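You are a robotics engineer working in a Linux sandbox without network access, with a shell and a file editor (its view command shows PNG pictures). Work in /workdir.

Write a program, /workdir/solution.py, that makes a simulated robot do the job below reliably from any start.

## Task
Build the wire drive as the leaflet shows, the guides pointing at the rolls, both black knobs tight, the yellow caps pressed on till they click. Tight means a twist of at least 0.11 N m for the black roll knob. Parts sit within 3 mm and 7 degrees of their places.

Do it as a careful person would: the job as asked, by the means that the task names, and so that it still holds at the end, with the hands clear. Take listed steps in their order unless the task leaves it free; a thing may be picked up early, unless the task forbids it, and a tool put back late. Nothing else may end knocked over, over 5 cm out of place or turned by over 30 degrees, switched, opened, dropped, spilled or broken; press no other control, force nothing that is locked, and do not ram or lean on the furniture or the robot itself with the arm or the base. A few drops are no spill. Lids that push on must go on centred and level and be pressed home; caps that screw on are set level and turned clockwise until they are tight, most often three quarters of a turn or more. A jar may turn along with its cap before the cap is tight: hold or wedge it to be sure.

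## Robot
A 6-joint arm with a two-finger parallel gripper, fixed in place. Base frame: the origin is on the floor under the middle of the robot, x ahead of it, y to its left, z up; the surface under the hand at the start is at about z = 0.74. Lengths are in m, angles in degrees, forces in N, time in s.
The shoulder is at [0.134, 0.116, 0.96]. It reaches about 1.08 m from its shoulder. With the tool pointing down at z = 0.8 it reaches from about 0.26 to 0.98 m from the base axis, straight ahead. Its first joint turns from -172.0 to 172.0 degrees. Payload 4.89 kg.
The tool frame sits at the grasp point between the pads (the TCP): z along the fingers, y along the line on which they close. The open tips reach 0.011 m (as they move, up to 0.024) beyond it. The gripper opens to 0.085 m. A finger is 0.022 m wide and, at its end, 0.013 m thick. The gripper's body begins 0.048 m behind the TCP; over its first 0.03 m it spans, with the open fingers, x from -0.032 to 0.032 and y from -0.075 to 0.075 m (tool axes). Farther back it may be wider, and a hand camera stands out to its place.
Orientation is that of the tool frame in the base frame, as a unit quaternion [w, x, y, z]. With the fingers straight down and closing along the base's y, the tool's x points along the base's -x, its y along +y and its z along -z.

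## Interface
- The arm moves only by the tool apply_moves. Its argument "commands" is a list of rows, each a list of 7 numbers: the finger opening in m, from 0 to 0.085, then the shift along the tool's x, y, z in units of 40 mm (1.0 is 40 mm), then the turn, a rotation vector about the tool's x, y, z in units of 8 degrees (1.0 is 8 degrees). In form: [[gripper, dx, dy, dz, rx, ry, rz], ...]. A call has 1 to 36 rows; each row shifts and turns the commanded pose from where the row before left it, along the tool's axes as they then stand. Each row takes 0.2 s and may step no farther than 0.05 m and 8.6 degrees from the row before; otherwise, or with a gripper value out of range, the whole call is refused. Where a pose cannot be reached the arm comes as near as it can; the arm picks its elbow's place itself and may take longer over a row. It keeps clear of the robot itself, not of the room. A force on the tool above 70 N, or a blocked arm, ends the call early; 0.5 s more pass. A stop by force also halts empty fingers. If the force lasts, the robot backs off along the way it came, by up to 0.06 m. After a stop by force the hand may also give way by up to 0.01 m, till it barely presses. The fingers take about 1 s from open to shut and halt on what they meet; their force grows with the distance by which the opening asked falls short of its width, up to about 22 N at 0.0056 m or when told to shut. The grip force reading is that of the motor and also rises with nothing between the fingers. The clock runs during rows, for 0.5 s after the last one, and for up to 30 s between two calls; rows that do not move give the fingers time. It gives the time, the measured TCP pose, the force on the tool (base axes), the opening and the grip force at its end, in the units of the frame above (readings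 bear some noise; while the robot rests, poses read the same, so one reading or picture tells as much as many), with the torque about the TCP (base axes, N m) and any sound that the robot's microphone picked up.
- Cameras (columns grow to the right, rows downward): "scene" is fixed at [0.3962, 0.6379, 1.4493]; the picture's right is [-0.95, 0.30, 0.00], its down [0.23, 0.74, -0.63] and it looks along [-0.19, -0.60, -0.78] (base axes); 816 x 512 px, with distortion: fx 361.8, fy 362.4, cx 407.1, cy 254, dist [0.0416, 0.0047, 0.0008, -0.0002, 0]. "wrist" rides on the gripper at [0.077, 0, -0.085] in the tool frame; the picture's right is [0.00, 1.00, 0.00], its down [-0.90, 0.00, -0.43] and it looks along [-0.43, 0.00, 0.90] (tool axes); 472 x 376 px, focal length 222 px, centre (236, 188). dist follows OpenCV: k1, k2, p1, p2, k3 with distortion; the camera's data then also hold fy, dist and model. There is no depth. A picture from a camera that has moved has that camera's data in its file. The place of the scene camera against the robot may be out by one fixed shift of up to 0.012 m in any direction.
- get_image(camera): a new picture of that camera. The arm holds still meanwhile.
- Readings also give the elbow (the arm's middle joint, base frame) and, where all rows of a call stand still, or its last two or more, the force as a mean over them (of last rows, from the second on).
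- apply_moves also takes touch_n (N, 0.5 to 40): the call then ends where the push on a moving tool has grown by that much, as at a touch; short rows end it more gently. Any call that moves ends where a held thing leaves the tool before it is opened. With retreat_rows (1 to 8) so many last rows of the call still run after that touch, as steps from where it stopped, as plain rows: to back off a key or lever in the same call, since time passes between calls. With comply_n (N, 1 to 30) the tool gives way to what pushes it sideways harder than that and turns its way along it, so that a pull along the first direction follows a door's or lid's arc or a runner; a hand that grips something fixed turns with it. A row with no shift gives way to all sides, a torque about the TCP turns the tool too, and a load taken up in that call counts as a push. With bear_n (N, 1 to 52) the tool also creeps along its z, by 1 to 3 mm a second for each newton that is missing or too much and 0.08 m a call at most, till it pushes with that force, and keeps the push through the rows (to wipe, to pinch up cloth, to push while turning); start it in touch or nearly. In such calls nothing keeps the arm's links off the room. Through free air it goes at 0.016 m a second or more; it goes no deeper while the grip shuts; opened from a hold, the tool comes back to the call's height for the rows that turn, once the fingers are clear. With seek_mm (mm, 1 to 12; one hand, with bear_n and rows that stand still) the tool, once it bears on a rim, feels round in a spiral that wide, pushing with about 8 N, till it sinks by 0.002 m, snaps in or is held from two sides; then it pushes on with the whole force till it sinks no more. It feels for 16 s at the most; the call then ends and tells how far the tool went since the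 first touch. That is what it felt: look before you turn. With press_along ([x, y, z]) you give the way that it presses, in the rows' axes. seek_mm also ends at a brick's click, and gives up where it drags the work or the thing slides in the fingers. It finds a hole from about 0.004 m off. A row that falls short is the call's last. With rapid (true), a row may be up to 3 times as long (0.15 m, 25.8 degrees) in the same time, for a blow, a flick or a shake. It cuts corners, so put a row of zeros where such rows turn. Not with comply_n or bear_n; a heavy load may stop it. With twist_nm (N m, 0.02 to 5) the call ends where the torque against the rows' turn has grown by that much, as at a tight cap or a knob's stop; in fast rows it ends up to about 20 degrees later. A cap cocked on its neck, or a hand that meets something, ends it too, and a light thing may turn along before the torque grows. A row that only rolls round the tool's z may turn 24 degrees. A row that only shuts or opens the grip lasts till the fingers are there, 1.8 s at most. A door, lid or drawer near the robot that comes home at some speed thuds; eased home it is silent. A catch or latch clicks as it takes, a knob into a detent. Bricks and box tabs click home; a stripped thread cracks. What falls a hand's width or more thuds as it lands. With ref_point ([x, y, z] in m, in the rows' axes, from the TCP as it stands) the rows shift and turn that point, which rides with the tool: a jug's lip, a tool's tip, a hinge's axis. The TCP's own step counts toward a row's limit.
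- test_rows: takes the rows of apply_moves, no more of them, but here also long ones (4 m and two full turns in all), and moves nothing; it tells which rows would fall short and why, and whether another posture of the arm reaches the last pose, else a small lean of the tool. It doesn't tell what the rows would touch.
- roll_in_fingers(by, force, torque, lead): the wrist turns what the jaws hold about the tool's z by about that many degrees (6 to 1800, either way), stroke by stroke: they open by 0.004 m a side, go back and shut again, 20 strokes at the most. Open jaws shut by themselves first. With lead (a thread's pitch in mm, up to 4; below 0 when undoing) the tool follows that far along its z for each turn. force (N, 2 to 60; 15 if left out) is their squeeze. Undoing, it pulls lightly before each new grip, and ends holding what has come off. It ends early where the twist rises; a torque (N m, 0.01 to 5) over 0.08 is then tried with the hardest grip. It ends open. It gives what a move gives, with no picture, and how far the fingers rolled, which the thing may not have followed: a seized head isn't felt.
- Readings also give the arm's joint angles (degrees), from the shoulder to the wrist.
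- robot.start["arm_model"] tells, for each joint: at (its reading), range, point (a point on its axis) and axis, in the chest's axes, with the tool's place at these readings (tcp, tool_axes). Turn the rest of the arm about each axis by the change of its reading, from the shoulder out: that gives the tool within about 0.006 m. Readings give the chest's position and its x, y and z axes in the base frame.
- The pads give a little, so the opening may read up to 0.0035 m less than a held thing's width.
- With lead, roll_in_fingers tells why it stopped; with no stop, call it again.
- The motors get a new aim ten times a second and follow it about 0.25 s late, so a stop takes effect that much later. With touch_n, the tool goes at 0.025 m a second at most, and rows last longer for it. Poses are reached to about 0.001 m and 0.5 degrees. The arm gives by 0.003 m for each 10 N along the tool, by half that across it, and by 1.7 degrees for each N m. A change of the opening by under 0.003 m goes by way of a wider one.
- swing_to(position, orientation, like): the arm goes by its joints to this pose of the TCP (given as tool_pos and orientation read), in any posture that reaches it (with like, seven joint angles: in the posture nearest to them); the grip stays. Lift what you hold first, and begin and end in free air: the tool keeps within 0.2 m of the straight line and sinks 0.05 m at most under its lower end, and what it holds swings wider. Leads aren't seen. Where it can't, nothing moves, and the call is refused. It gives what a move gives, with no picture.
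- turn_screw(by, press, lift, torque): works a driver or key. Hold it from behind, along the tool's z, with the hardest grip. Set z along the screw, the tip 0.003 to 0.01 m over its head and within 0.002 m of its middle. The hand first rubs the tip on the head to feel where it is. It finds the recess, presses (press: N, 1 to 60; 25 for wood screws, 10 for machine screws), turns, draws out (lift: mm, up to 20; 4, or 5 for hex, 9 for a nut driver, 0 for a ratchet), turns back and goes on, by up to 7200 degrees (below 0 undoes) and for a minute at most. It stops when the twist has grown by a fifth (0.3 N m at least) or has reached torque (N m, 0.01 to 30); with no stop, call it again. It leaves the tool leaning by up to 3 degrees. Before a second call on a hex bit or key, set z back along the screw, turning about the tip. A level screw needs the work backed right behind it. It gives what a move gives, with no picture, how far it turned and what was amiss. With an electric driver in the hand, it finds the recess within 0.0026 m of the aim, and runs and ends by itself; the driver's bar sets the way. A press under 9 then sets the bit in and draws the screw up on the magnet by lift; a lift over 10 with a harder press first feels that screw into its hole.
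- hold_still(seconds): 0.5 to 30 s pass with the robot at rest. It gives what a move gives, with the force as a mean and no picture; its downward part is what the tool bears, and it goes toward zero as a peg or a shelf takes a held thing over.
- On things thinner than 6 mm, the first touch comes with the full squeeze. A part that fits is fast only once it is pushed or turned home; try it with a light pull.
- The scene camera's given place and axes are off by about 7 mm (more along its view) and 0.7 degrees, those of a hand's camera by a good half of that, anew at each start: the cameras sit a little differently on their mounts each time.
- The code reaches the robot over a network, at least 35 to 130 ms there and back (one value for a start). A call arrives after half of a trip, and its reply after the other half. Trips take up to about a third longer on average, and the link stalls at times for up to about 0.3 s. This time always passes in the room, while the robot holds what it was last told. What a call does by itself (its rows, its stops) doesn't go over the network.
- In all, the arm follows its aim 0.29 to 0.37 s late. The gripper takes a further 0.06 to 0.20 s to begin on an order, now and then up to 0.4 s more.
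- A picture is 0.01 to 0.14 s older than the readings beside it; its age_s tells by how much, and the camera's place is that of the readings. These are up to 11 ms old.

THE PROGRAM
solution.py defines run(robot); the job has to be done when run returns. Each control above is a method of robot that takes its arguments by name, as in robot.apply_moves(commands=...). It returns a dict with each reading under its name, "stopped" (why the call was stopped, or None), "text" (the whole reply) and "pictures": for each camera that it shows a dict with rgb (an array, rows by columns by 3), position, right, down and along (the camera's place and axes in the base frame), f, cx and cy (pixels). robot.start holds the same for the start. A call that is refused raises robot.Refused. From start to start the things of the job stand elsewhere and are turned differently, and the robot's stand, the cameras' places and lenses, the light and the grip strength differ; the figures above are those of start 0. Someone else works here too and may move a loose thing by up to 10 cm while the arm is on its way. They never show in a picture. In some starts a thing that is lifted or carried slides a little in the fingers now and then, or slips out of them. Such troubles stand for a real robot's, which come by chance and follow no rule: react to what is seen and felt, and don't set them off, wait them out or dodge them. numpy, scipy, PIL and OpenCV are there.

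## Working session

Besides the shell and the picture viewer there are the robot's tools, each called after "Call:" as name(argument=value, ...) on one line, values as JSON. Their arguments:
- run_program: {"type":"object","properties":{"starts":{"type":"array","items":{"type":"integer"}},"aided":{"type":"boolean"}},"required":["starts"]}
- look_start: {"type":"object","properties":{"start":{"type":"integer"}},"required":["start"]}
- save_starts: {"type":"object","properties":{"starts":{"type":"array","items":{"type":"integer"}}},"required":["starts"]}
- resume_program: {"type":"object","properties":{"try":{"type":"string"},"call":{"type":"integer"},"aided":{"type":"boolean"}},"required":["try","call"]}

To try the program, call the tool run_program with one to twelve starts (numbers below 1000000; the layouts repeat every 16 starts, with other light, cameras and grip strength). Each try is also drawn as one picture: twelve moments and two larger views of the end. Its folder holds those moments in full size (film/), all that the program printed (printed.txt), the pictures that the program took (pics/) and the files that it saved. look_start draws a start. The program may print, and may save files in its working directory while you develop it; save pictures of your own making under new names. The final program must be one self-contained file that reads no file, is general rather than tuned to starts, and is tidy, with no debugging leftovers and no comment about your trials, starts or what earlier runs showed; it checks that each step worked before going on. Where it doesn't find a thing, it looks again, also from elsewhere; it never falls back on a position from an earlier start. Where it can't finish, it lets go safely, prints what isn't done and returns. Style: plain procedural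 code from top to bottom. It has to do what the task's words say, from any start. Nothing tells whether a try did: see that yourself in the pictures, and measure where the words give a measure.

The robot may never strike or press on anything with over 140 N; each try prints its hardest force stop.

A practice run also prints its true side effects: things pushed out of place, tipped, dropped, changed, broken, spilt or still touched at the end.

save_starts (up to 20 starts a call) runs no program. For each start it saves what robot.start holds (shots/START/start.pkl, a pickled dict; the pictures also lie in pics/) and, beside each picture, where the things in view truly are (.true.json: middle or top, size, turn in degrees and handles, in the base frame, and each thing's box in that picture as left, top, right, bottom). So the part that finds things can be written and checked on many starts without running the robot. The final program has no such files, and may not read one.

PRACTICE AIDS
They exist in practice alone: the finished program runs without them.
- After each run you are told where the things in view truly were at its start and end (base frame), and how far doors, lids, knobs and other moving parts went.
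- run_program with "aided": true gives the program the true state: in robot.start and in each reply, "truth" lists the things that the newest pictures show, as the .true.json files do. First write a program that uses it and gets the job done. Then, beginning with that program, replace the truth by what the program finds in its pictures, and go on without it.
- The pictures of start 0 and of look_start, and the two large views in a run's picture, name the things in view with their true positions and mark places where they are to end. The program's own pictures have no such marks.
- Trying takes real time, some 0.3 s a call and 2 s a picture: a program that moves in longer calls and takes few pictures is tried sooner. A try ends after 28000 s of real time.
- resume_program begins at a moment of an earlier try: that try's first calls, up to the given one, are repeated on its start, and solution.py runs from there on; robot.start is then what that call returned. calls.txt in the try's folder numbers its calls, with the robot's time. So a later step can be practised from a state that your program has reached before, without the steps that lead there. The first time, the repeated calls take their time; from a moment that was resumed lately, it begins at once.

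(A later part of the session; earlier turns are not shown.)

View /workdir/v/a.png

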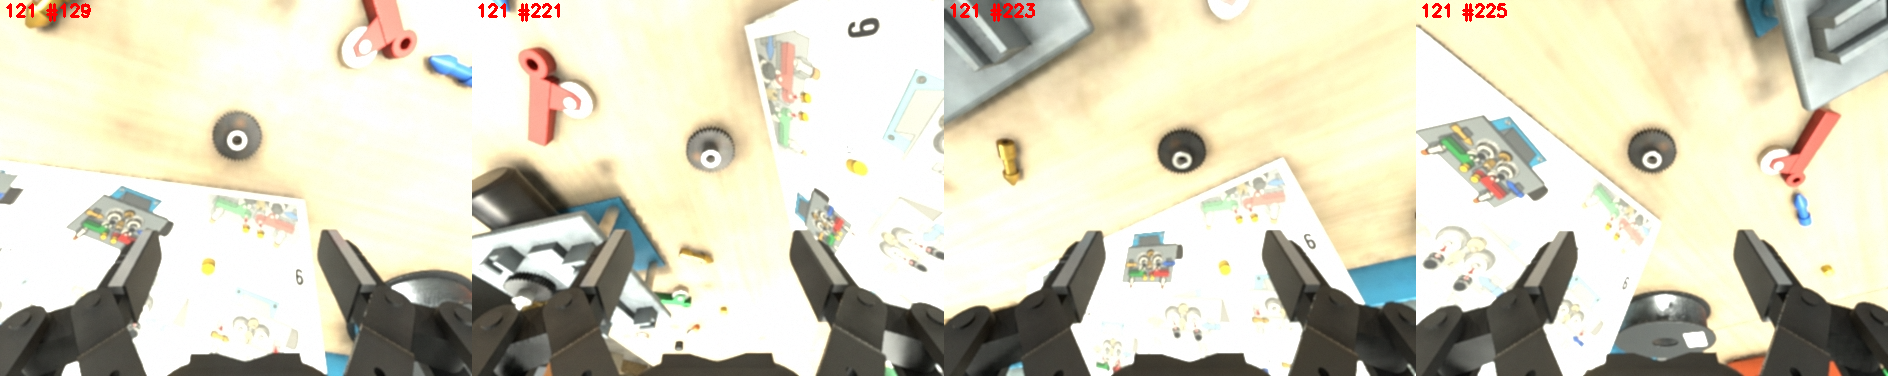

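```bash
cd /workdir && wc -l src/*.py && ls dev hooks runs | head -150
```

```text
   70 src/00_head.py
  119 src/10_shapes.py
  118 src/20_arm.py
  176 src/30_see.py
  104 src/40_drive.py
  226 src/50_parts.py
  181 src/55_anyhow.py
  183 src/60_plan.py
  200 src/70_pick.py
  300 src/80_fit.py
 1677 total
dev:
ba0.py
base.py
build.sh
crop.py
data.py
dbg.py
drive0.pkl
drive1.pkl
drive2.pkl
ed.py
eng.py
fitdrive.py
fitdrive2.py
fitdrive3.py
fitparts.py
fitparts2.py
geo.py
gmm.py
lay.py
leaf.py
lg.py
lib.py
odd.py
ov.py
prof.py
shape.py
sheet.py
sm.py
stat.py
t1.py
t10.py
t11.py
t12.py
t13.py
t14.py
t15.py
t16.py
t17.py
t18.py
t19.py
t2.py
t20.py
t21.py
t22.py
t23.py
t24.py
t3.py
t4.py
t5.py
t6.py
t7.py
t8.py
t9.py

hooks:
drop.py
h1.py
h2.py
h3.py
h4.py
h5.py
h6.py
log.py
only.py
truth.py

runs:
002_start1
003_start0
004_start0
005_start5
006_start5
007_start16
007_start21
008_start16
008_start5
009_start0
009_start4
009_start8
010_start0
011_start0
012_start0
013_start17
013_start18
013_start19
013_start22
013_start23
013_start25
013_start26
013_start27
013_start28
013_start29
013_start30
013_start31
014_start0
015_start32
015_start33
015_start34
015_start36
015_start37
015_start41
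015_start43
015_start46
016_start0
017_start49
017_start50
017_start51
017_start52
017_start54
017_start55
017_start56
017_start58
017_start60
017_start61
017_start62
017_start63
018_start64
018_start65
018_start67
018_start68
018_start72
018_start76
018_start77
018_start78
019_start80
019_start81
019_start82
019_start83
019_start85
019_start86
019_start87
019_start88
019_start89
019_start90
020_start91
020_start92
020_start93
020_start94
020_start95
020_start96
020_start97
020_start98
021_start100
021_start101
021_start102
021_start103
021_start104
021_start105
021_start106
```

```bash
cd /workdir && cat src/00_head.py src/10_shapes.py src/20_arm.py
```

```text
"""Builds the four-roll wire drive in the order of its leaflet.

The wrist camera finds the drive and is calibrated on it. Each part is then found on the bench, gripped, measured
in the fingers, felt into its seat and checked. Shapes are given in mm, all else is in m, radians and N.
The drive's frame lies on its plate, midway between the roll studs: x to the torch, y away from the robot, z up.
"""
from collections import Counter
from contextlib import suppress
from functools import cache
from itertools import product
from types import SimpleNamespace

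import cv2
import numpy as np
from numpy.linalg import inv, norm
from scipy.ndimage import gaussian_filter
from scipy.spatial import ConvexHull
from scipy.spatial.transform import Rotation

DEG = np.pi / 180
UP = np.array([0.0, 0.0, 1.0])


# ---------------------------------------------------------------- poses

def pose(rotation, position):
    frame = np.eye(4)
    frame[:3, :3], frame[:3, 3] = rotation, position
    return frame


def nudge(x=0.0, y=0.0, z=0.0, rx=0.0, ry=0.0, rz=0.0):
    """A shift and a rotation vector as a pose."""
    return pose(cv2.Rodrigues(np.array([rx, ry, rz], float))[0], [x, y, z])


def carry(frame, points):
    return np.asarray(points) @ frame[:3, :3].T + frame[:3, 3]


def apart(a, b):
    """The distance between two poses, seen from above."""
    return norm(a[:2, 3] - b[:2, 3])


def lattice(x, y, z):
    return np.stack(np.meshgrid(x, y, z), -1).reshape(-1, 3)


def wrap(angle):
    return (angle + np.pi) % (2 * np.pi) - np.pi


def yaw_of(frame):
    return np.arctan2(frame[1, 0], frame[0, 0])


def tool_pose(position, heading, tilt=0.0):
    """Fingers down, leaning by tilt toward the heading and closing across it; the camera rides behind them."""
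    return nudge(*position, rz=heading) @ nudge(ry=np.pi - tilt)


def heading_of(tool):
    return np.arctan2(-tool[0, 1], tool[1, 1])


def tilt_of(tool):
    return np.arctan2(-tool[2, 0], -tool[2, 2])


# ---------------------------------------------------------------- shapes, each made of convex solids

def prism(outline, z0, z1):
    return np.array([[x, y, z] for z in (z0, z1) for x, y in outline], float)


def box(x0, x1, y0, y1, z0, z1):
    return prism([(x0, y0), (x1, y0), (x1, y1), (x0, y1)], z0, z1)


def post(x, y, *rings):
    """An upright solid of revolution through rings of (height, radius)."""
    turns = np.arange(32) * np.pi / 16
    return np.array([[x + r * np.cos(a), y + r * np.sin(a), z] for z, r in rings for a in turns])


def bore(x, y, z, radius):
    """The mouth of a hole, as a thin disc."""
    return post(x, y, (z - 0.3, radius), (z + 0.02, radius))


def rod(*rings):
    """A solid of revolution about x."""
    return post(0, 0, *rings)[:, [2, 0, 1]]


def cradle(start, end, floor, top):
    """A U-shaped rest along x."""
    wall = prism([(10.3, 0), (5.4, 0), (5.4, top - 3), (7, top), (10.3, top)], start, end)[:, [2, 0, 1]]
    return [box(start, end, -10.2, 10.2, 0, floor), wall, wall * [1, -1, 1]]


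def make_shape(*pieces):
    """Edges and face planes of pieces of (material, corners)."""
    ends, normals, planes = [], [], []
    solids = [corners / 1000 for _, corners in pieces]
    for solid in solids:
        hull = ConvexHull(solid)
        for a, (face, neighbours) in enumerate(zip(hull.simplices, hull.neighbors)):
            for k, b in enumerate(neighbours):
                if a < b and hull.equations[a, :3] @ hull.equations[b, :3] < 0.9999:
                    ends.append(solid[np.delete(face, k)])
                    normals.append(hull.equations[[a, b], :3])
        planes.append(np.unique(hull.equations.round(6), axis=0))
    normals = np.array(normals)
    corners = np.vstack(solids)
    return SimpleNamespace(materials=[material for material, _ in pieces], solids=solids, planes=planes,
                           corners=corners, splits=np.cumsum([len(solid) for solid in solids])[:-1],
                           middle=(corners.min(0) + corners.max(0)) / 2, middles=[solid.mean(0) for solid in solids],
                           ends=np.array(ends), normals=normals, sharp=(normals[:, 0] * normals[:, 1]).sum(1) < 0.8)


def drive_shape():
    middle = [box(-110.4, 110.4, -47.8, 115, -7, 0), post(0, -21.2, (0, 3.85), (20.3, 3.85), (21.3, 2.9)),
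              box(-11.2, 11.2, 26.1, 28.8, 0, 6.6), box(-5.2, 5.2, 8.2, 10.9, 0, 6.6)]
    half = [box(4.4, 89.5, 48.3, 75.3, 0, 9.7), box(8.5, 11.2, 15.4, 26.1, 0, 6.6),
            post(32, 0, (0, 4.8), (21.9, 4.8)), post(32, 0, (21.9, 2.7), (29.6, 2.7), (30.3, 2)),
            post(16, 64.2, (9.7, 3.9), (33.9, 3.9), (34.8, 3))]
    half += [solid + [0, 18.5, 0] for solid in cradle(76.2, 95.9, 10.5, 18.5)]
    half += [solid[:, [1, 0, 2]] + [70, 0, 0] for solid in cradle(84.7, 107.5, 12.6, 21.2)]
    return make_shape(*[("steel", solid) for solid in middle + half + [solid * [-1, 1, 1] for solid in half]])


def guide_shape(material):
    return make_shape((material, rod((-28, 6.8), (-12.4, 6.8))), (material, rod((-12.4, 4.6), (8.4, 4.6))),
                      (material, rod((8.4, 6.8), (17, 6.8), (28, 1.9))))


def arm_shape(material, side):
    tab = [(7.9, -12.9), (30.1, -12.9), (21, -36.6), (11.2, -36.6), (7.9, -30)]
    pieces = [(material, post(0, 0, (0, 9.7), (15.5, 9.7))), ("steel", post(16, -29.7, (0.4, 14.2), (12, 14.2))),
              (material, box(7.9, 71.6, -12.9, 1.6, 0, 15.5)), (material, prism(tab, 13, 15.5)),
              ("hole", bore(0, 0, 15.5, 4.3)), ("steel", post(16, -29.7, (15.5, 4.3), (18, 4.3)))]
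    return make_shape(*[(name, solid * [side, 1, 1]) for name, solid in pieces])


DRIVE = drive_shape()
DRIVE_HEIGHT = 0.072  # of its plate over the bench
STAND = make_shape(("blue", box(-76, 76, -61, 114, -72, -62)), ("steel", box(-54, 54, -42, 100, -62, -7)),
                   ("black", rod((-149, 26.5), (-54, 26.5)) + [0, 18, -38]))
SHAPES = {
    "block": make_shape(("brass", box(-8, 8, -6.9, 6.9, 0, 29)), ("black", post(0, 0, (29, 3.8), (31.8, 3.8)))),
    "pinion": make_shape(("brass", post(0, 0, (0, 14), (10, 14))), ("brass", post(0, 0, (10, 8), (20.4, 8))),
                         ("hole", bore(0, 0, 20.4, 4.4))),
    "gear": make_shape(("black", post(0, 0, (0, 24.8), (9, 24.8))), ("black", post(0, 0, (9, 9), (21, 9))),
                       ("steel", bore(0, 0, 21, 8.95)), ("hole", bore(0, 0, 21.02, 5.3))),
    "roll": make_shape(("steel", post(0, 0, (0, 18.3), (11.5, 18.3))), ("hole", bore(0, 0, 11.5, 9.5))),
    "blue guide": guide_shape("blue"),
    "brass guide": guide_shape("brass"),
    "knob": make_shape(("black", post(0, 0, (0, 11.7), (8, 11.7))), ("black", post(0, 0, (8, 12.4), (17.3, 12.4)))),
    "red arm": arm_shape("red", -1),
    "green arm": arm_shape("green", 1),
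    "tensioner": make_shape(("orange", rod((-28, 7.3), (-13.5, 7.3))), ("steel", rod((-13.5, 5), (10.8, 5))),
                            ("steel", rod((10.8, 7), (19.2, 7))), ("steel", rod((19.2, 3.3), (27.5, 3.3)))),
    "cap": make_shape(("yellow", post(0, 0, (0, 8), (11.5, 8)))),
    "dog hole": make_shape(("black", post(0, 0, (0, 9.5), (0.3, 9.5)))),
}
RODS = ("blue guide", "brass guide", "tensioner")
ARMS = ("red arm", "green arm")
PROUD = {"knob": 0.0066, "cap": 0.002}  # how high these rest over their seats till they are screwed or pressed home


def tip_depth(opening):
    """How far the fingertips reach beyond the TCP; their links swing them outward as they shut."""
    return np.sqrt(0.0575 ** 2 - (opening / 2 - 0.0057) ** 2) - 0.033


def hand_solids(opening):
    """The pads, links and palm of the gripper in the tool's frame."""
    y, z = 500 * opening, 1000 * tip_depth(opening)
    sides = [(11, [(y, z), (y + 8, z), (y + 8, z - 38), (y, z - 38)]),
             (14, [(y + 6, z - 17), (y + 13, z - 17), (y + 33, z - 48), (y + 30, z - 58), (y + 1, z - 46)]),
             (20, [(y + 1, z - 40), (y + 14, z - 40), (y + 14, z - 52), (20, -80), (6, -75)]),
             (14, [(y + 33, z - 48), (y + 18, z - 52), (45, -90), (70, -90), (66, -62)])]
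    finger = [prism(outline, -width, width)[:, [2, 0, 1]] for width, outline in sides]
    palm = [box(-21, 21, -22, 22, -80, -62), box(-38, 38, -42, 42, -100, -76)]
    return [solid / 1000 for solid in finger + [solid * [1, -1, 1] for solid in finger] + palm]


# ---------------------------------------------------------------- moving the arm

OPEN = 0.085
SHOULDER = np.array([0.06, 0.0, 0.96])
ROLL_LIMIT = 172 * DEG


def swivel(point):
    """The first joint's angle with the wrist over this point."""
    x, y, _ = point - SHOULDER
    return np.arctan2(y, x) - np.arcsin(0.134 / max(np.hypot(x, y), 0.2))


def reachable(tool, spare=0.012):
    """Whether the arm is long enough, with some to spare, and the wrist can roll that far."""
    wrist = tool[:3, 3] - 0.242 * tool[:3, 2]
    angle = swivel(wrist)
    side = np.array([-np.sin(angle), np.cos(angle), 0])
    link = np.cross(side, tool[:3, 2])
    link /= norm(link)
    stretch = norm(wrist + 0.1 * link - 0.134 * side - SHOULDER)
    return 0.22 < stretch < 0.817 - spare and link @ tool[:3, 0] > np.cos(ROLL_LIMIT + 0.2 * DEG)


def take_reading(job, reply):
    w, x, y, z = reply["orientation"]
    job.reply, job.clicked = reply, job.clicked or "snap" in reply["text"]
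    job.at = pose(Rotation.from_quat([x, y, z, w]).as_matrix(), reply["tool_pos"] + job.bias)
    return reply


def send(job, poses, rest=0, **options):
    """Moves through poses that lie a row apart, then rests for some rows. Returns why it stopped, if it did."""
    rows = []
    for target in poses:
        step = inv(job.aim) @ target
        turn = Rotation.from_matrix(step[:3, :3]).as_rotvec()
        rows.append([job.grip, *(step[:3, 3] / 0.04).tolist(), *(turn / (8 * DEG)).tolist()])
        job.aim = target
    rows += [[job.grip, 0, 0, 0, 0, 0, 0]] * rest
    for first in range(0, len(rows), 36):
        if take_reading(job, job.robot.apply_moves(commands=rows[first:first + 36], **options))["stopped"]:
            break
    if job.reply["stopped"] or "bear_n" in options or norm(job.at[:3, 3] - job.aim[:3, 3]) > 0.012:
        job.aim = job.at
    return job.reply["stopped"]


def path(start, end, step=0.045):
    """Poses along a straight line; the heading turns the way that the wrist's range allows."""
    a, b = start[:3, 3], end[:3, 3]
    roll_a, roll_b = wrap(heading_of(start) - swivel(a)), wrap(heading_of(end) - swivel(b))
    tilt_a, tilt_b = tilt_of(start), tilt_of(end)
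    turn = abs(roll_b - roll_a + swivel(b) - swivel(a)) + abs(tilt_b - tilt_a)
    count = int(max(norm(b - a) / step, turn / (7 * DEG))) + 1
    while True:
        poses = [start]
        for s in np.arange(1, count + 1) / count:
            point = a + s * (b - a)
            heading = swivel(point) + roll_a + s * (roll_b - roll_a)
            poses.append(tool_pose(point, heading, tilt_a + s * (tilt_b - tilt_a)))
        if all(np.trace(p[:3, :3].T @ q[:3, :3]) > 1 + 2 * np.cos(8.3 * DEG) for p, q in zip(poses, poses[1:])):
            return poses[1:]
        count += 1


def move(job, *targets, step=0.045, rest=0, **options):
    poses = [job.aim]
    for target in targets:
        poses += path(poses[-1], target, step)
    return send(job, poses[1:], rest, **options)


def settle(job, target, within=0.0006, tries=4):
    """Moves to a pose in free air and trims what the readings show to be amiss."""
    for _ in range(tries):
        if move(job, target, rest=2):
            return
        miss = inv(target) @ job.at
        turn = Rotation.from_matrix(miss[:3, :3]).as_rotvec()
        job.aim = target @ nudge(*miss[:3, 3] * 0.5, *turn * 0.5)
        if norm(job.at[:2, 3] - target[:2, 3]) < within and norm(turn) < 0.5 * DEG:
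            return


def raised(tool, height):
    """The pose at no less than this height."""
    return nudge(z=max(height - tool[2, 3], 0)) @ tool


def drawn_in(tool):
    """The pose, moved toward the robot till it is within reach."""
    inward = (SHOULDER - tool[:3, 3]) * [1, 1, 0]
    for distance in np.arange(0, 0.3, 0.005):
        nearer = nudge(*inward * distance / norm(inward)) @ tool
        if reachable(nearer, 0.004):
            return nearer
    return tool


def travel(job, target, rest=2):
    """Goes up, across above everything on the bench, and down."""
    height = job.bench + 0.155
    corners = [drawn_in(raised(job.aim, height)), drawn_in(raised(target, height)), target]
    poses = [job.aim]
    for corner in corners:
        if norm(corner - poses[-1]) > 1e-4:
            poses += [drawn_in(p) for p in path(poses[-1], corner, 0.04)]
    stopped = send(job, poses[1:], rest)
    if stopped:
        raise RuntimeError("the arm was stopped on its way: " + stopped)


def set_grip(job, opening):
    job.grip = float(np.clip(opening, 0, OPEN))
    send(job, [], rest=3)
```

```bash
cd /workdir && cat src/30_see.py src/40_drive.py
```

```text
# ---------------------------------------------------------------- pictures and shapes in them

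MOUNT = nudge(0.077, 0, -0.085, ry=-25.45 * DEG) @ nudge(rz=np.pi / 2)
TONES = np.float32([[1 / 3, 1, 0], [1 / 3, -1, -1], [1 / 3, 0, 1]])  # brightness, redness and blueness from log RGB


def camera_pose(shot):
    axes = np.column_stack([shot["right"], shot["down"], shot["along"]])
    return pose(Rotation.from_matrix(axes).as_matrix(), shot["position"])


def project(picture, frame, points):
    """The pixels of points whose frame is given in the camera's."""
    seen = carry(frame, points)
    flat = seen[:, :2] / np.maximum(seen[:, 2:], 0.005)
    return flat * (1 + picture.bulge * (flat ** 2).sum(1, keepdims=True)) * picture.focal + picture.centre


def paint(canvas, pixels, value):
    outline = cv2.convexHull(np.clip(pixels * 16, -1e6, 1e6).round().astype(np.int32))
    cv2.fillConvexPoly(canvas, outline, value, shift=4)


def disc(radius):
    return cv2.getStructuringElement(cv2.MORPH_ELLIPSE, (2 * radius + 1, 2 * radius + 1))


def silhouette(picture, frame, solids, margin=0):
    """The pixels that solids take up, with a margin."""
    area = np.zeros(picture.covered.shape, np.uint8)
    for solid in solids:
        paint(area, project(picture, frame, solid), 1)
    return cv2.dilate(area, disc(margin)) > 0


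def make_picture(shot):
    rgb = np.asarray(shot["rgb"], np.float32)
    return SimpleNamespace(rgb=rgb, given=camera_pose(shot), focal=shot["f"], bulge=shot.get("dist", [0])[0],
                           centre=np.array([shot["cx"], shot["cy"]]) - 0.5, covered=np.zeros(rgb.shape[:2], bool),
                           depth=np.full(rgb.shape[:2], np.inf), before=None)


def wrist_picture(job, shot, opening):
    """A picture with the pose of the tool that took it and the pixels that the hand covers."""
    picture = make_picture(shot)
    picture.tool = picture.given @ inv(MOUNT)
    picture.camera, picture.wood = picture.given @ job.mount, job.wood
    picture.covered = silhouette(picture, inv(MOUNT @ job.mount), hand_solids(opening), 2 if job.views else 11)
    return picture


def snap(job):
    """Takes a wrist picture. The camera's pose is the finer reading, so the tool's readings are tied to it."""
    picture = wrist_picture(job, job.robot.get_image(camera="wrist")["pictures"]["wrist"], job.reply["opening"])
    change = picture.tool[:3, 3] - job.at[:3, 3]
    job.bias = job.bias + change
    job.at, job.aim = nudge(*change) @ job.at, nudge(*change) @ job.aim
    return picture


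def view_pose(job, target, heading, distance, slant=0.0, tilt=0.0):
    """The tool's pose with the camera at this distance from the target, looking at it slant off the vertical."""
    ray = [np.sin(slant) * np.cos(heading), np.sin(slant) * np.sin(heading), -np.cos(slant)]
    tool = tool_pose(target - distance * np.array(ray), heading, tilt) @ nudge(*-MOUNT[:3, 3])
    return raised(tool, job.bench + 0.145)


def look_at(job, target, heading, distance, slant=0.0, tilt=0.0):
    """Takes a picture of the target, from farther inward and more aslant if the wanted pose is out of reach."""
    outward = np.arctan2(target[1], target[0] - SHOULDER[0])
    views = [view_pose(job, target, heading, distance, slant, tilt)]
    views += [view_pose(job, target, outward, distance, a * DEG, max(a - 10, 0) * DEG) for a in range(10, 55, 5)]
    travel(job, next((view for view in views if reachable(view)), drawn_in(views[-1])))
    return snap(job)


def in_view(picture, pixels, depths=None):
    """Which pixels are in the picture and not covered; with depths, also not behind what is known to stand there."""
    rows, columns = picture.covered.shape
    inside = ((pixels >= 3) & (pixels < [columns - 4, rows - 4])).all(1)
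    x, y = pixels[inside].round().astype(int).T
    inside[inside] = ~picture.covered[y, x] & (depths is None or depths[inside] < picture.depth[y, x] + 0.0015)
    return inside


def behind(shape, points, eye):
    """Which points the shape hides from the eye."""
    hidden = np.zeros(len(points), bool)
    rays = eye - points
    for planes in shape.planes:
        gap = points @ planes[:, :3].T + planes[:, 3] + 5e-5
        rate = rays @ planes[:, :3].T
        crossing = -gap / np.where(np.abs(rate) < 1e-12, 1e-12, rate)
        hidden |= np.where(rate >= 0, crossing, 1).min(1) > np.maximum(np.where(rate < 0, crossing, 0).max(1), 0)
    return hidden


def outline(picture, shape, frame):
    """Points on the shape's visible edges, with their pixels and the edges' normals in the picture."""
    eye = inv(frame)[:3, 3]
    facing = np.einsum("ijk,ik->ij", shape.normals, eye - shape.ends[:, 0]) > 0
    ends = shape.ends[(facing[:, 0] != facing[:, 1]) | (shape.sharp & facing[:, 0])]
    lengths = norm(ends[:, 1] - ends[:, 0], axis=1)
    marks = np.cumsum(lengths)
    spots = np.arange(0, marks[-1], max(marks[-1] / 1500, norm(eye) / picture.focal))
    edge = np.searchsorted(marks, spots)
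    along = (ends[edge, 1] - ends[edge, 0]) / lengths[edge, None]
    points = ends[edge, 0] + along * (marks[edge] - spots)[:, None]
    pixels = project(picture, frame, points)
    tangents = (project(picture, frame, points + 1e-5 * along) - pixels) * norm(eye) / picture.focal / 1e-5
    keep = in_view(picture, pixels, carry(frame, points)[:, 2]) & (norm(tangents, axis=1) > 0.3)
    keep[keep] = ~behind(shape, points[keep], eye)
    normals = tangents[keep, ::-1] * [1, -1]
    return points[keep], pixels[keep], normals / norm(normals, axis=1, keepdims=True)


def sample(image, pixels):
    return cv2.remap(image, pixels.astype(np.float32), None, cv2.INTER_CUBIC, borderMode=cv2.BORDER_REPLICATE)


def best_shift(picture, pixels, normals, reach):
    """The shift in the picture that lays an outline on the most contrast."""
    steps = np.arange(-reach, reach + 1)
    shifts = np.stack(np.meshgrid(steps, steps), -1).reshape(-1, 2)
    few = slice(None, None, len(pixels) // 400 + 1)
    spots, across = pixels[few, None] + shifts, 0.8 * normals[few, None]
    contrast = norm(sample(picture.rgb, spots + across) - sample(picture.rgb, spots - across), axis=2)
    return shifts[(contrast / (contrast + 30)).mean(0).argmax()]


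def nearest_edges(picture, pixels, normals, spread):
    """For each pixel, the offset along its normal to the likeliest edge, and how clear that edge is (0 to 1)."""
    steps = np.arange(-np.ceil(2.5 * spread) - 1, np.ceil(2.5 * spread) + 1.1, 0.5)
    lines = pixels[:, None] + steps[:, None] * normals[:, None]
    aside = 0.8 * normals[:, None, ::-1] * [1, -1]
    profile = (sample(picture.rgb, lines - aside) + sample(picture.rgb, lines) + sample(picture.rgb, lines + aside)) / 3
    slope = norm(profile[:, 2:] - profile[:, :-2], axis=2)
    left, middle, right = slope[:, :-2], slope[:, 1:-1], slope[:, 2:]
    peaks = (middle > left) & (middle >= right) & (middle > 4)
    offsets = steps[2:-2] + 0.25 * peaks * (left - right) / np.minimum(left - 2 * middle + right, -1e-6)
    clarity = peaks * middle / (middle + 25)
    best = np.arange(len(pixels)), (clarity * np.exp(-0.3 * (offsets / spread) ** 2)).argmax(1)
    return offsets[best], clarity[best]


def fit_edges(shape, pictures, frame_in, spreads, reach=0, first=None):
    """Finds the numbers x, each about as small as its spread, for which frame_in(picture, x) lays the shape's
    edges on those of the pictures. Returns them and the support, the share of the outline that is found."""
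    spreads = np.array(spreads, float)
    x = np.zeros(len(spreads)) if first is None else np.array(first, float)
    support = 0.0
    for spread in (2, 1.5, 1, 0.7, 0.6, 0.5):
        slopes, gaps, clarities = [], [], []
        for picture in pictures:
            points, pixels, normals = outline(picture, shape, frame_in(picture, x))
            if len(points) < 10:
                continue
            shift = best_shift(picture, pixels, normals, reach) if reach else np.zeros(2)
            offsets, clarity = nearest_edges(picture, pixels + shift, normals, spread)
            moved = [project(picture, frame_in(picture, x + 1e-6 * unit), points) for unit in np.eye(len(x))]
            slopes.append(((np.array(moved) - pixels) * normals).sum(2).T * spreads / 1e-6)
            gaps.append(offsets + normals @ shift)
            clarities.append(clarity)
        if not slopes:
            return x, 0.0
        slopes, gaps, clarity = np.vstack(slopes), np.concatenate(gaps), np.concatenate(clarities)
        misses = np.zeros(len(gaps)) if reach else gaps
        for _ in range(6):
            weighted = slopes.T * clarity / (1 + 1.7 * (misses / spread) ** 2) ** 2
            change = np.linalg.solve(weighted @ slopes + np.eye(len(x)), weighted @ gaps - x / spreads)
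            misses = gaps - slopes @ change
        x, reach = x + change * spreads, 0
        support = np.mean(clarity * (np.abs(misses) < 0.7))
    return x, support


# ---------------------------------------------------------------- finding the drive

PLATE_MIDDLE = np.array([0, 0.0336, 0])


def plate_guesses(picture, height, middle, span, cell):
    """Poses of the drive where the picture shows a grey rectangle of its plate's size amid wood, best first."""
    steps = np.arange(-span, span, cell)
    grid = np.stack(np.meshgrid(middle[0] + steps, middle[1] + steps, [height]), -1)[:, :, 0]
    frame = inv(picture.given)
    pixels = project(picture, frame, grid.reshape(-1, 3))
    seen = (in_view(picture, pixels) & (carry(frame, grid.reshape(-1, 3))[:, 2] > 0.05)).reshape(grid.shape[:2])
    rgb = np.maximum(sample(picture.rgb, np.clip(pixels, -9, 9999).reshape(*grid.shape[:2], 2)), 0) + 8
    warmth = np.log(rgb[..., 0] / rgb[..., 2])
    in_reach = np.abs(norm(grid[..., :2], axis=2) - 0.68) < 0.33
    warmth = np.clip(warmth - np.percentile(warmth[seen & in_reach], 70), -0.45, 0.1)
    layers = np.dstack([seen, seen * warmth, seen * warmth ** 2, seen * np.log(rgb[..., 1])]).astype(np.float32)
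    x, y = np.meshgrid(*2 * [np.arange(-round(0.17 / cell), round(0.17 / cell) + 1) * cell])
    scores, yaws = [], np.arange(0, 180, 4) * DEG
    for yaw in yaws:
        outside = np.maximum(np.abs(x * np.cos(yaw) + y * np.sin(yaw)) - 0.110,
                             np.abs(y * np.cos(yaw) - x * np.sin(yaw)) - 0.081)
        means = []
        for zone in (outside < 0, (outside < 0) & (outside > -0.015), (outside > 0) & (outside < 0.015)):
            sums = cv2.filter2D(layers, -1, np.float32(zone / zone.sum()), borderType=cv2.BORDER_CONSTANT)
            means.append(np.moveaxis(sums / np.maximum(sums[..., :1], 0.6), 2, 0))
        plate, rim, around = means
        unevenness = np.sqrt(np.maximum(plate[2] - plate[1] ** 2, 0))
        odd_brightness = np.maximum(np.abs(plate[3] - around[3] + 0.25) - 0.35, 0)
        score = around[1] - rim[1] - unevenness - odd_brightness
        scores.append(np.where(np.minimum(plate[0], around[0]) > 0.999, score, -1))
    scores = np.array(scores) - ~in_reach
    guesses = []
    while len(guesses) < 3 and scores.max() > 0.03:
        k, row, column = np.unravel_index(scores.argmax(), scores.shape)
        centre = grid[row, column]
        yaw = yaws[k] + np.pi * (centre[1] * np.cos(yaws[k]) < centre[0] * np.sin(yaws[k]))
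        guesses.append(nudge(*centre, rz=yaw) @ nudge(*-PLATE_MIDDLE))
        scores[:, norm(grid - centre, axis=2) < 0.15] = -1
    return guesses


def wood_tones(drive, picture):
    """The tones of the bench on either side of the drive, in this light."""
    spots = lattice(np.r_[-0.4:-0.16:0.005, 0.16:0.4:0.005], np.r_[-0.08:0.24:0.005], -DRIVE_HEIGHT)
    pixels = project(picture, inv(picture.given) @ drive, spots)
    x, y = pixels[in_view(picture, pixels)].round().astype(int).T
    return np.median(np.log(picture.rgb[y, x] + 10) @ TONES, axis=0)


def measure_drive(job, guess):
    """Fits the drive's pose and the camera's mounting together, to views from several sides."""
    centre = carry(guess, PLATE_MIDDLE)
    picture = look_at(job, centre, yaw_of(guess) + np.pi / 2, 0.3, 8 * DEG)
    guesses = plate_guesses(picture, centre[2], centre, 0.3, 0.003)
    if not guesses:
        return False
    drive, pictures, x = guesses[0], [picture], None

    def frame_in(picture, x):
        return inv(picture.given @ nudge(*x[4:])) @ drive @ nudge(*x[:3], rz=x[3])

    spreads = [0.01, 0.01, 0.005, 0.05, 0.003, 0.003, 0.006, 0.008, 0.008, 0.008]
    x, support = fit_edges(DRIVE, pictures, frame_in, spreads, reach=8)
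    x, support = fit_edges(DRIVE, pictures, frame_in, spreads, first=x)
    if support < 0.25:
        return False
    for turn, distance, slant, tilt in [(0, 0.18, 38, 24), (90, 0.18, 15, 0), (90, 0.18, 38, 24), (0, 0.17, -4, -22),
                                        (-90, 0.18, 15, 0), (-90, 0.18, 38, 24)]:
        heading = yaw_of(drive) + (90 + turn) * DEG
        pictures.append(look_at(job, carry(drive, [0, 0.025, 0]), heading, distance, slant * DEG, tilt * DEG))
        x, support = fit_edges(DRIVE, pictures, frame_in, spreads, reach=9, first=x)
    x, support = fit_edges(DRIVE, pictures, frame_in, spreads, first=x)
    if support < 0.25:
        return False
    job.drive, job.mount, job.views = drive @ nudge(*x[:3], rz=x[3]), nudge(*x[4:]), pictures[1:]
    job.bench, job.wood = job.drive[2, 3] - DRIVE_HEIGHT, wood_tones(job.drive, picture)
    return True


def find_drive(job):
    """Tries what the scene camera suggests, then searches round the robot with the wrist camera."""
    height = job.bench + DRIVE_HEIGHT
    scene = make_picture(job.robot.start["pictures"]["scene"])
    if any(measure_drive(job, guess) for guess in plate_guesses(scene, height, [0, 0], 1.15, 0.006)):
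        return
    first = np.arctan2(*job.robot.start["tool_pos"][1::-1])
    for turn in (0, 35, -35, 70, -70, 105, -105):
        azimuth = np.clip(first + turn * DEG, -130 * DEG, 140 * DEG)
        centre = np.array([0.68 * np.cos(azimuth), 0.68 * np.sin(azimuth), height])
        picture = look_at(job, centre, azimuth, 0.42, 15 * DEG)
        if any(measure_drive(job, guess) for guess in plate_guesses(picture, height, centre, 0.6, 0.005)):
            return
    raise RuntimeError("the drive was not found")


def start_job(robot):
    job = SimpleNamespace(robot=robot, bias=np.zeros(3), grip=OPEN, mount=np.eye(4), views=[], wood=None, bench=0.74,
                          loose=[], fitted=[], held=None, stray=None, lost=set(), misses=[], failed=[], clicked=False, setbacks=0)
    take_reading(job, robot.start)
    job.aim = job.at
    return job
```

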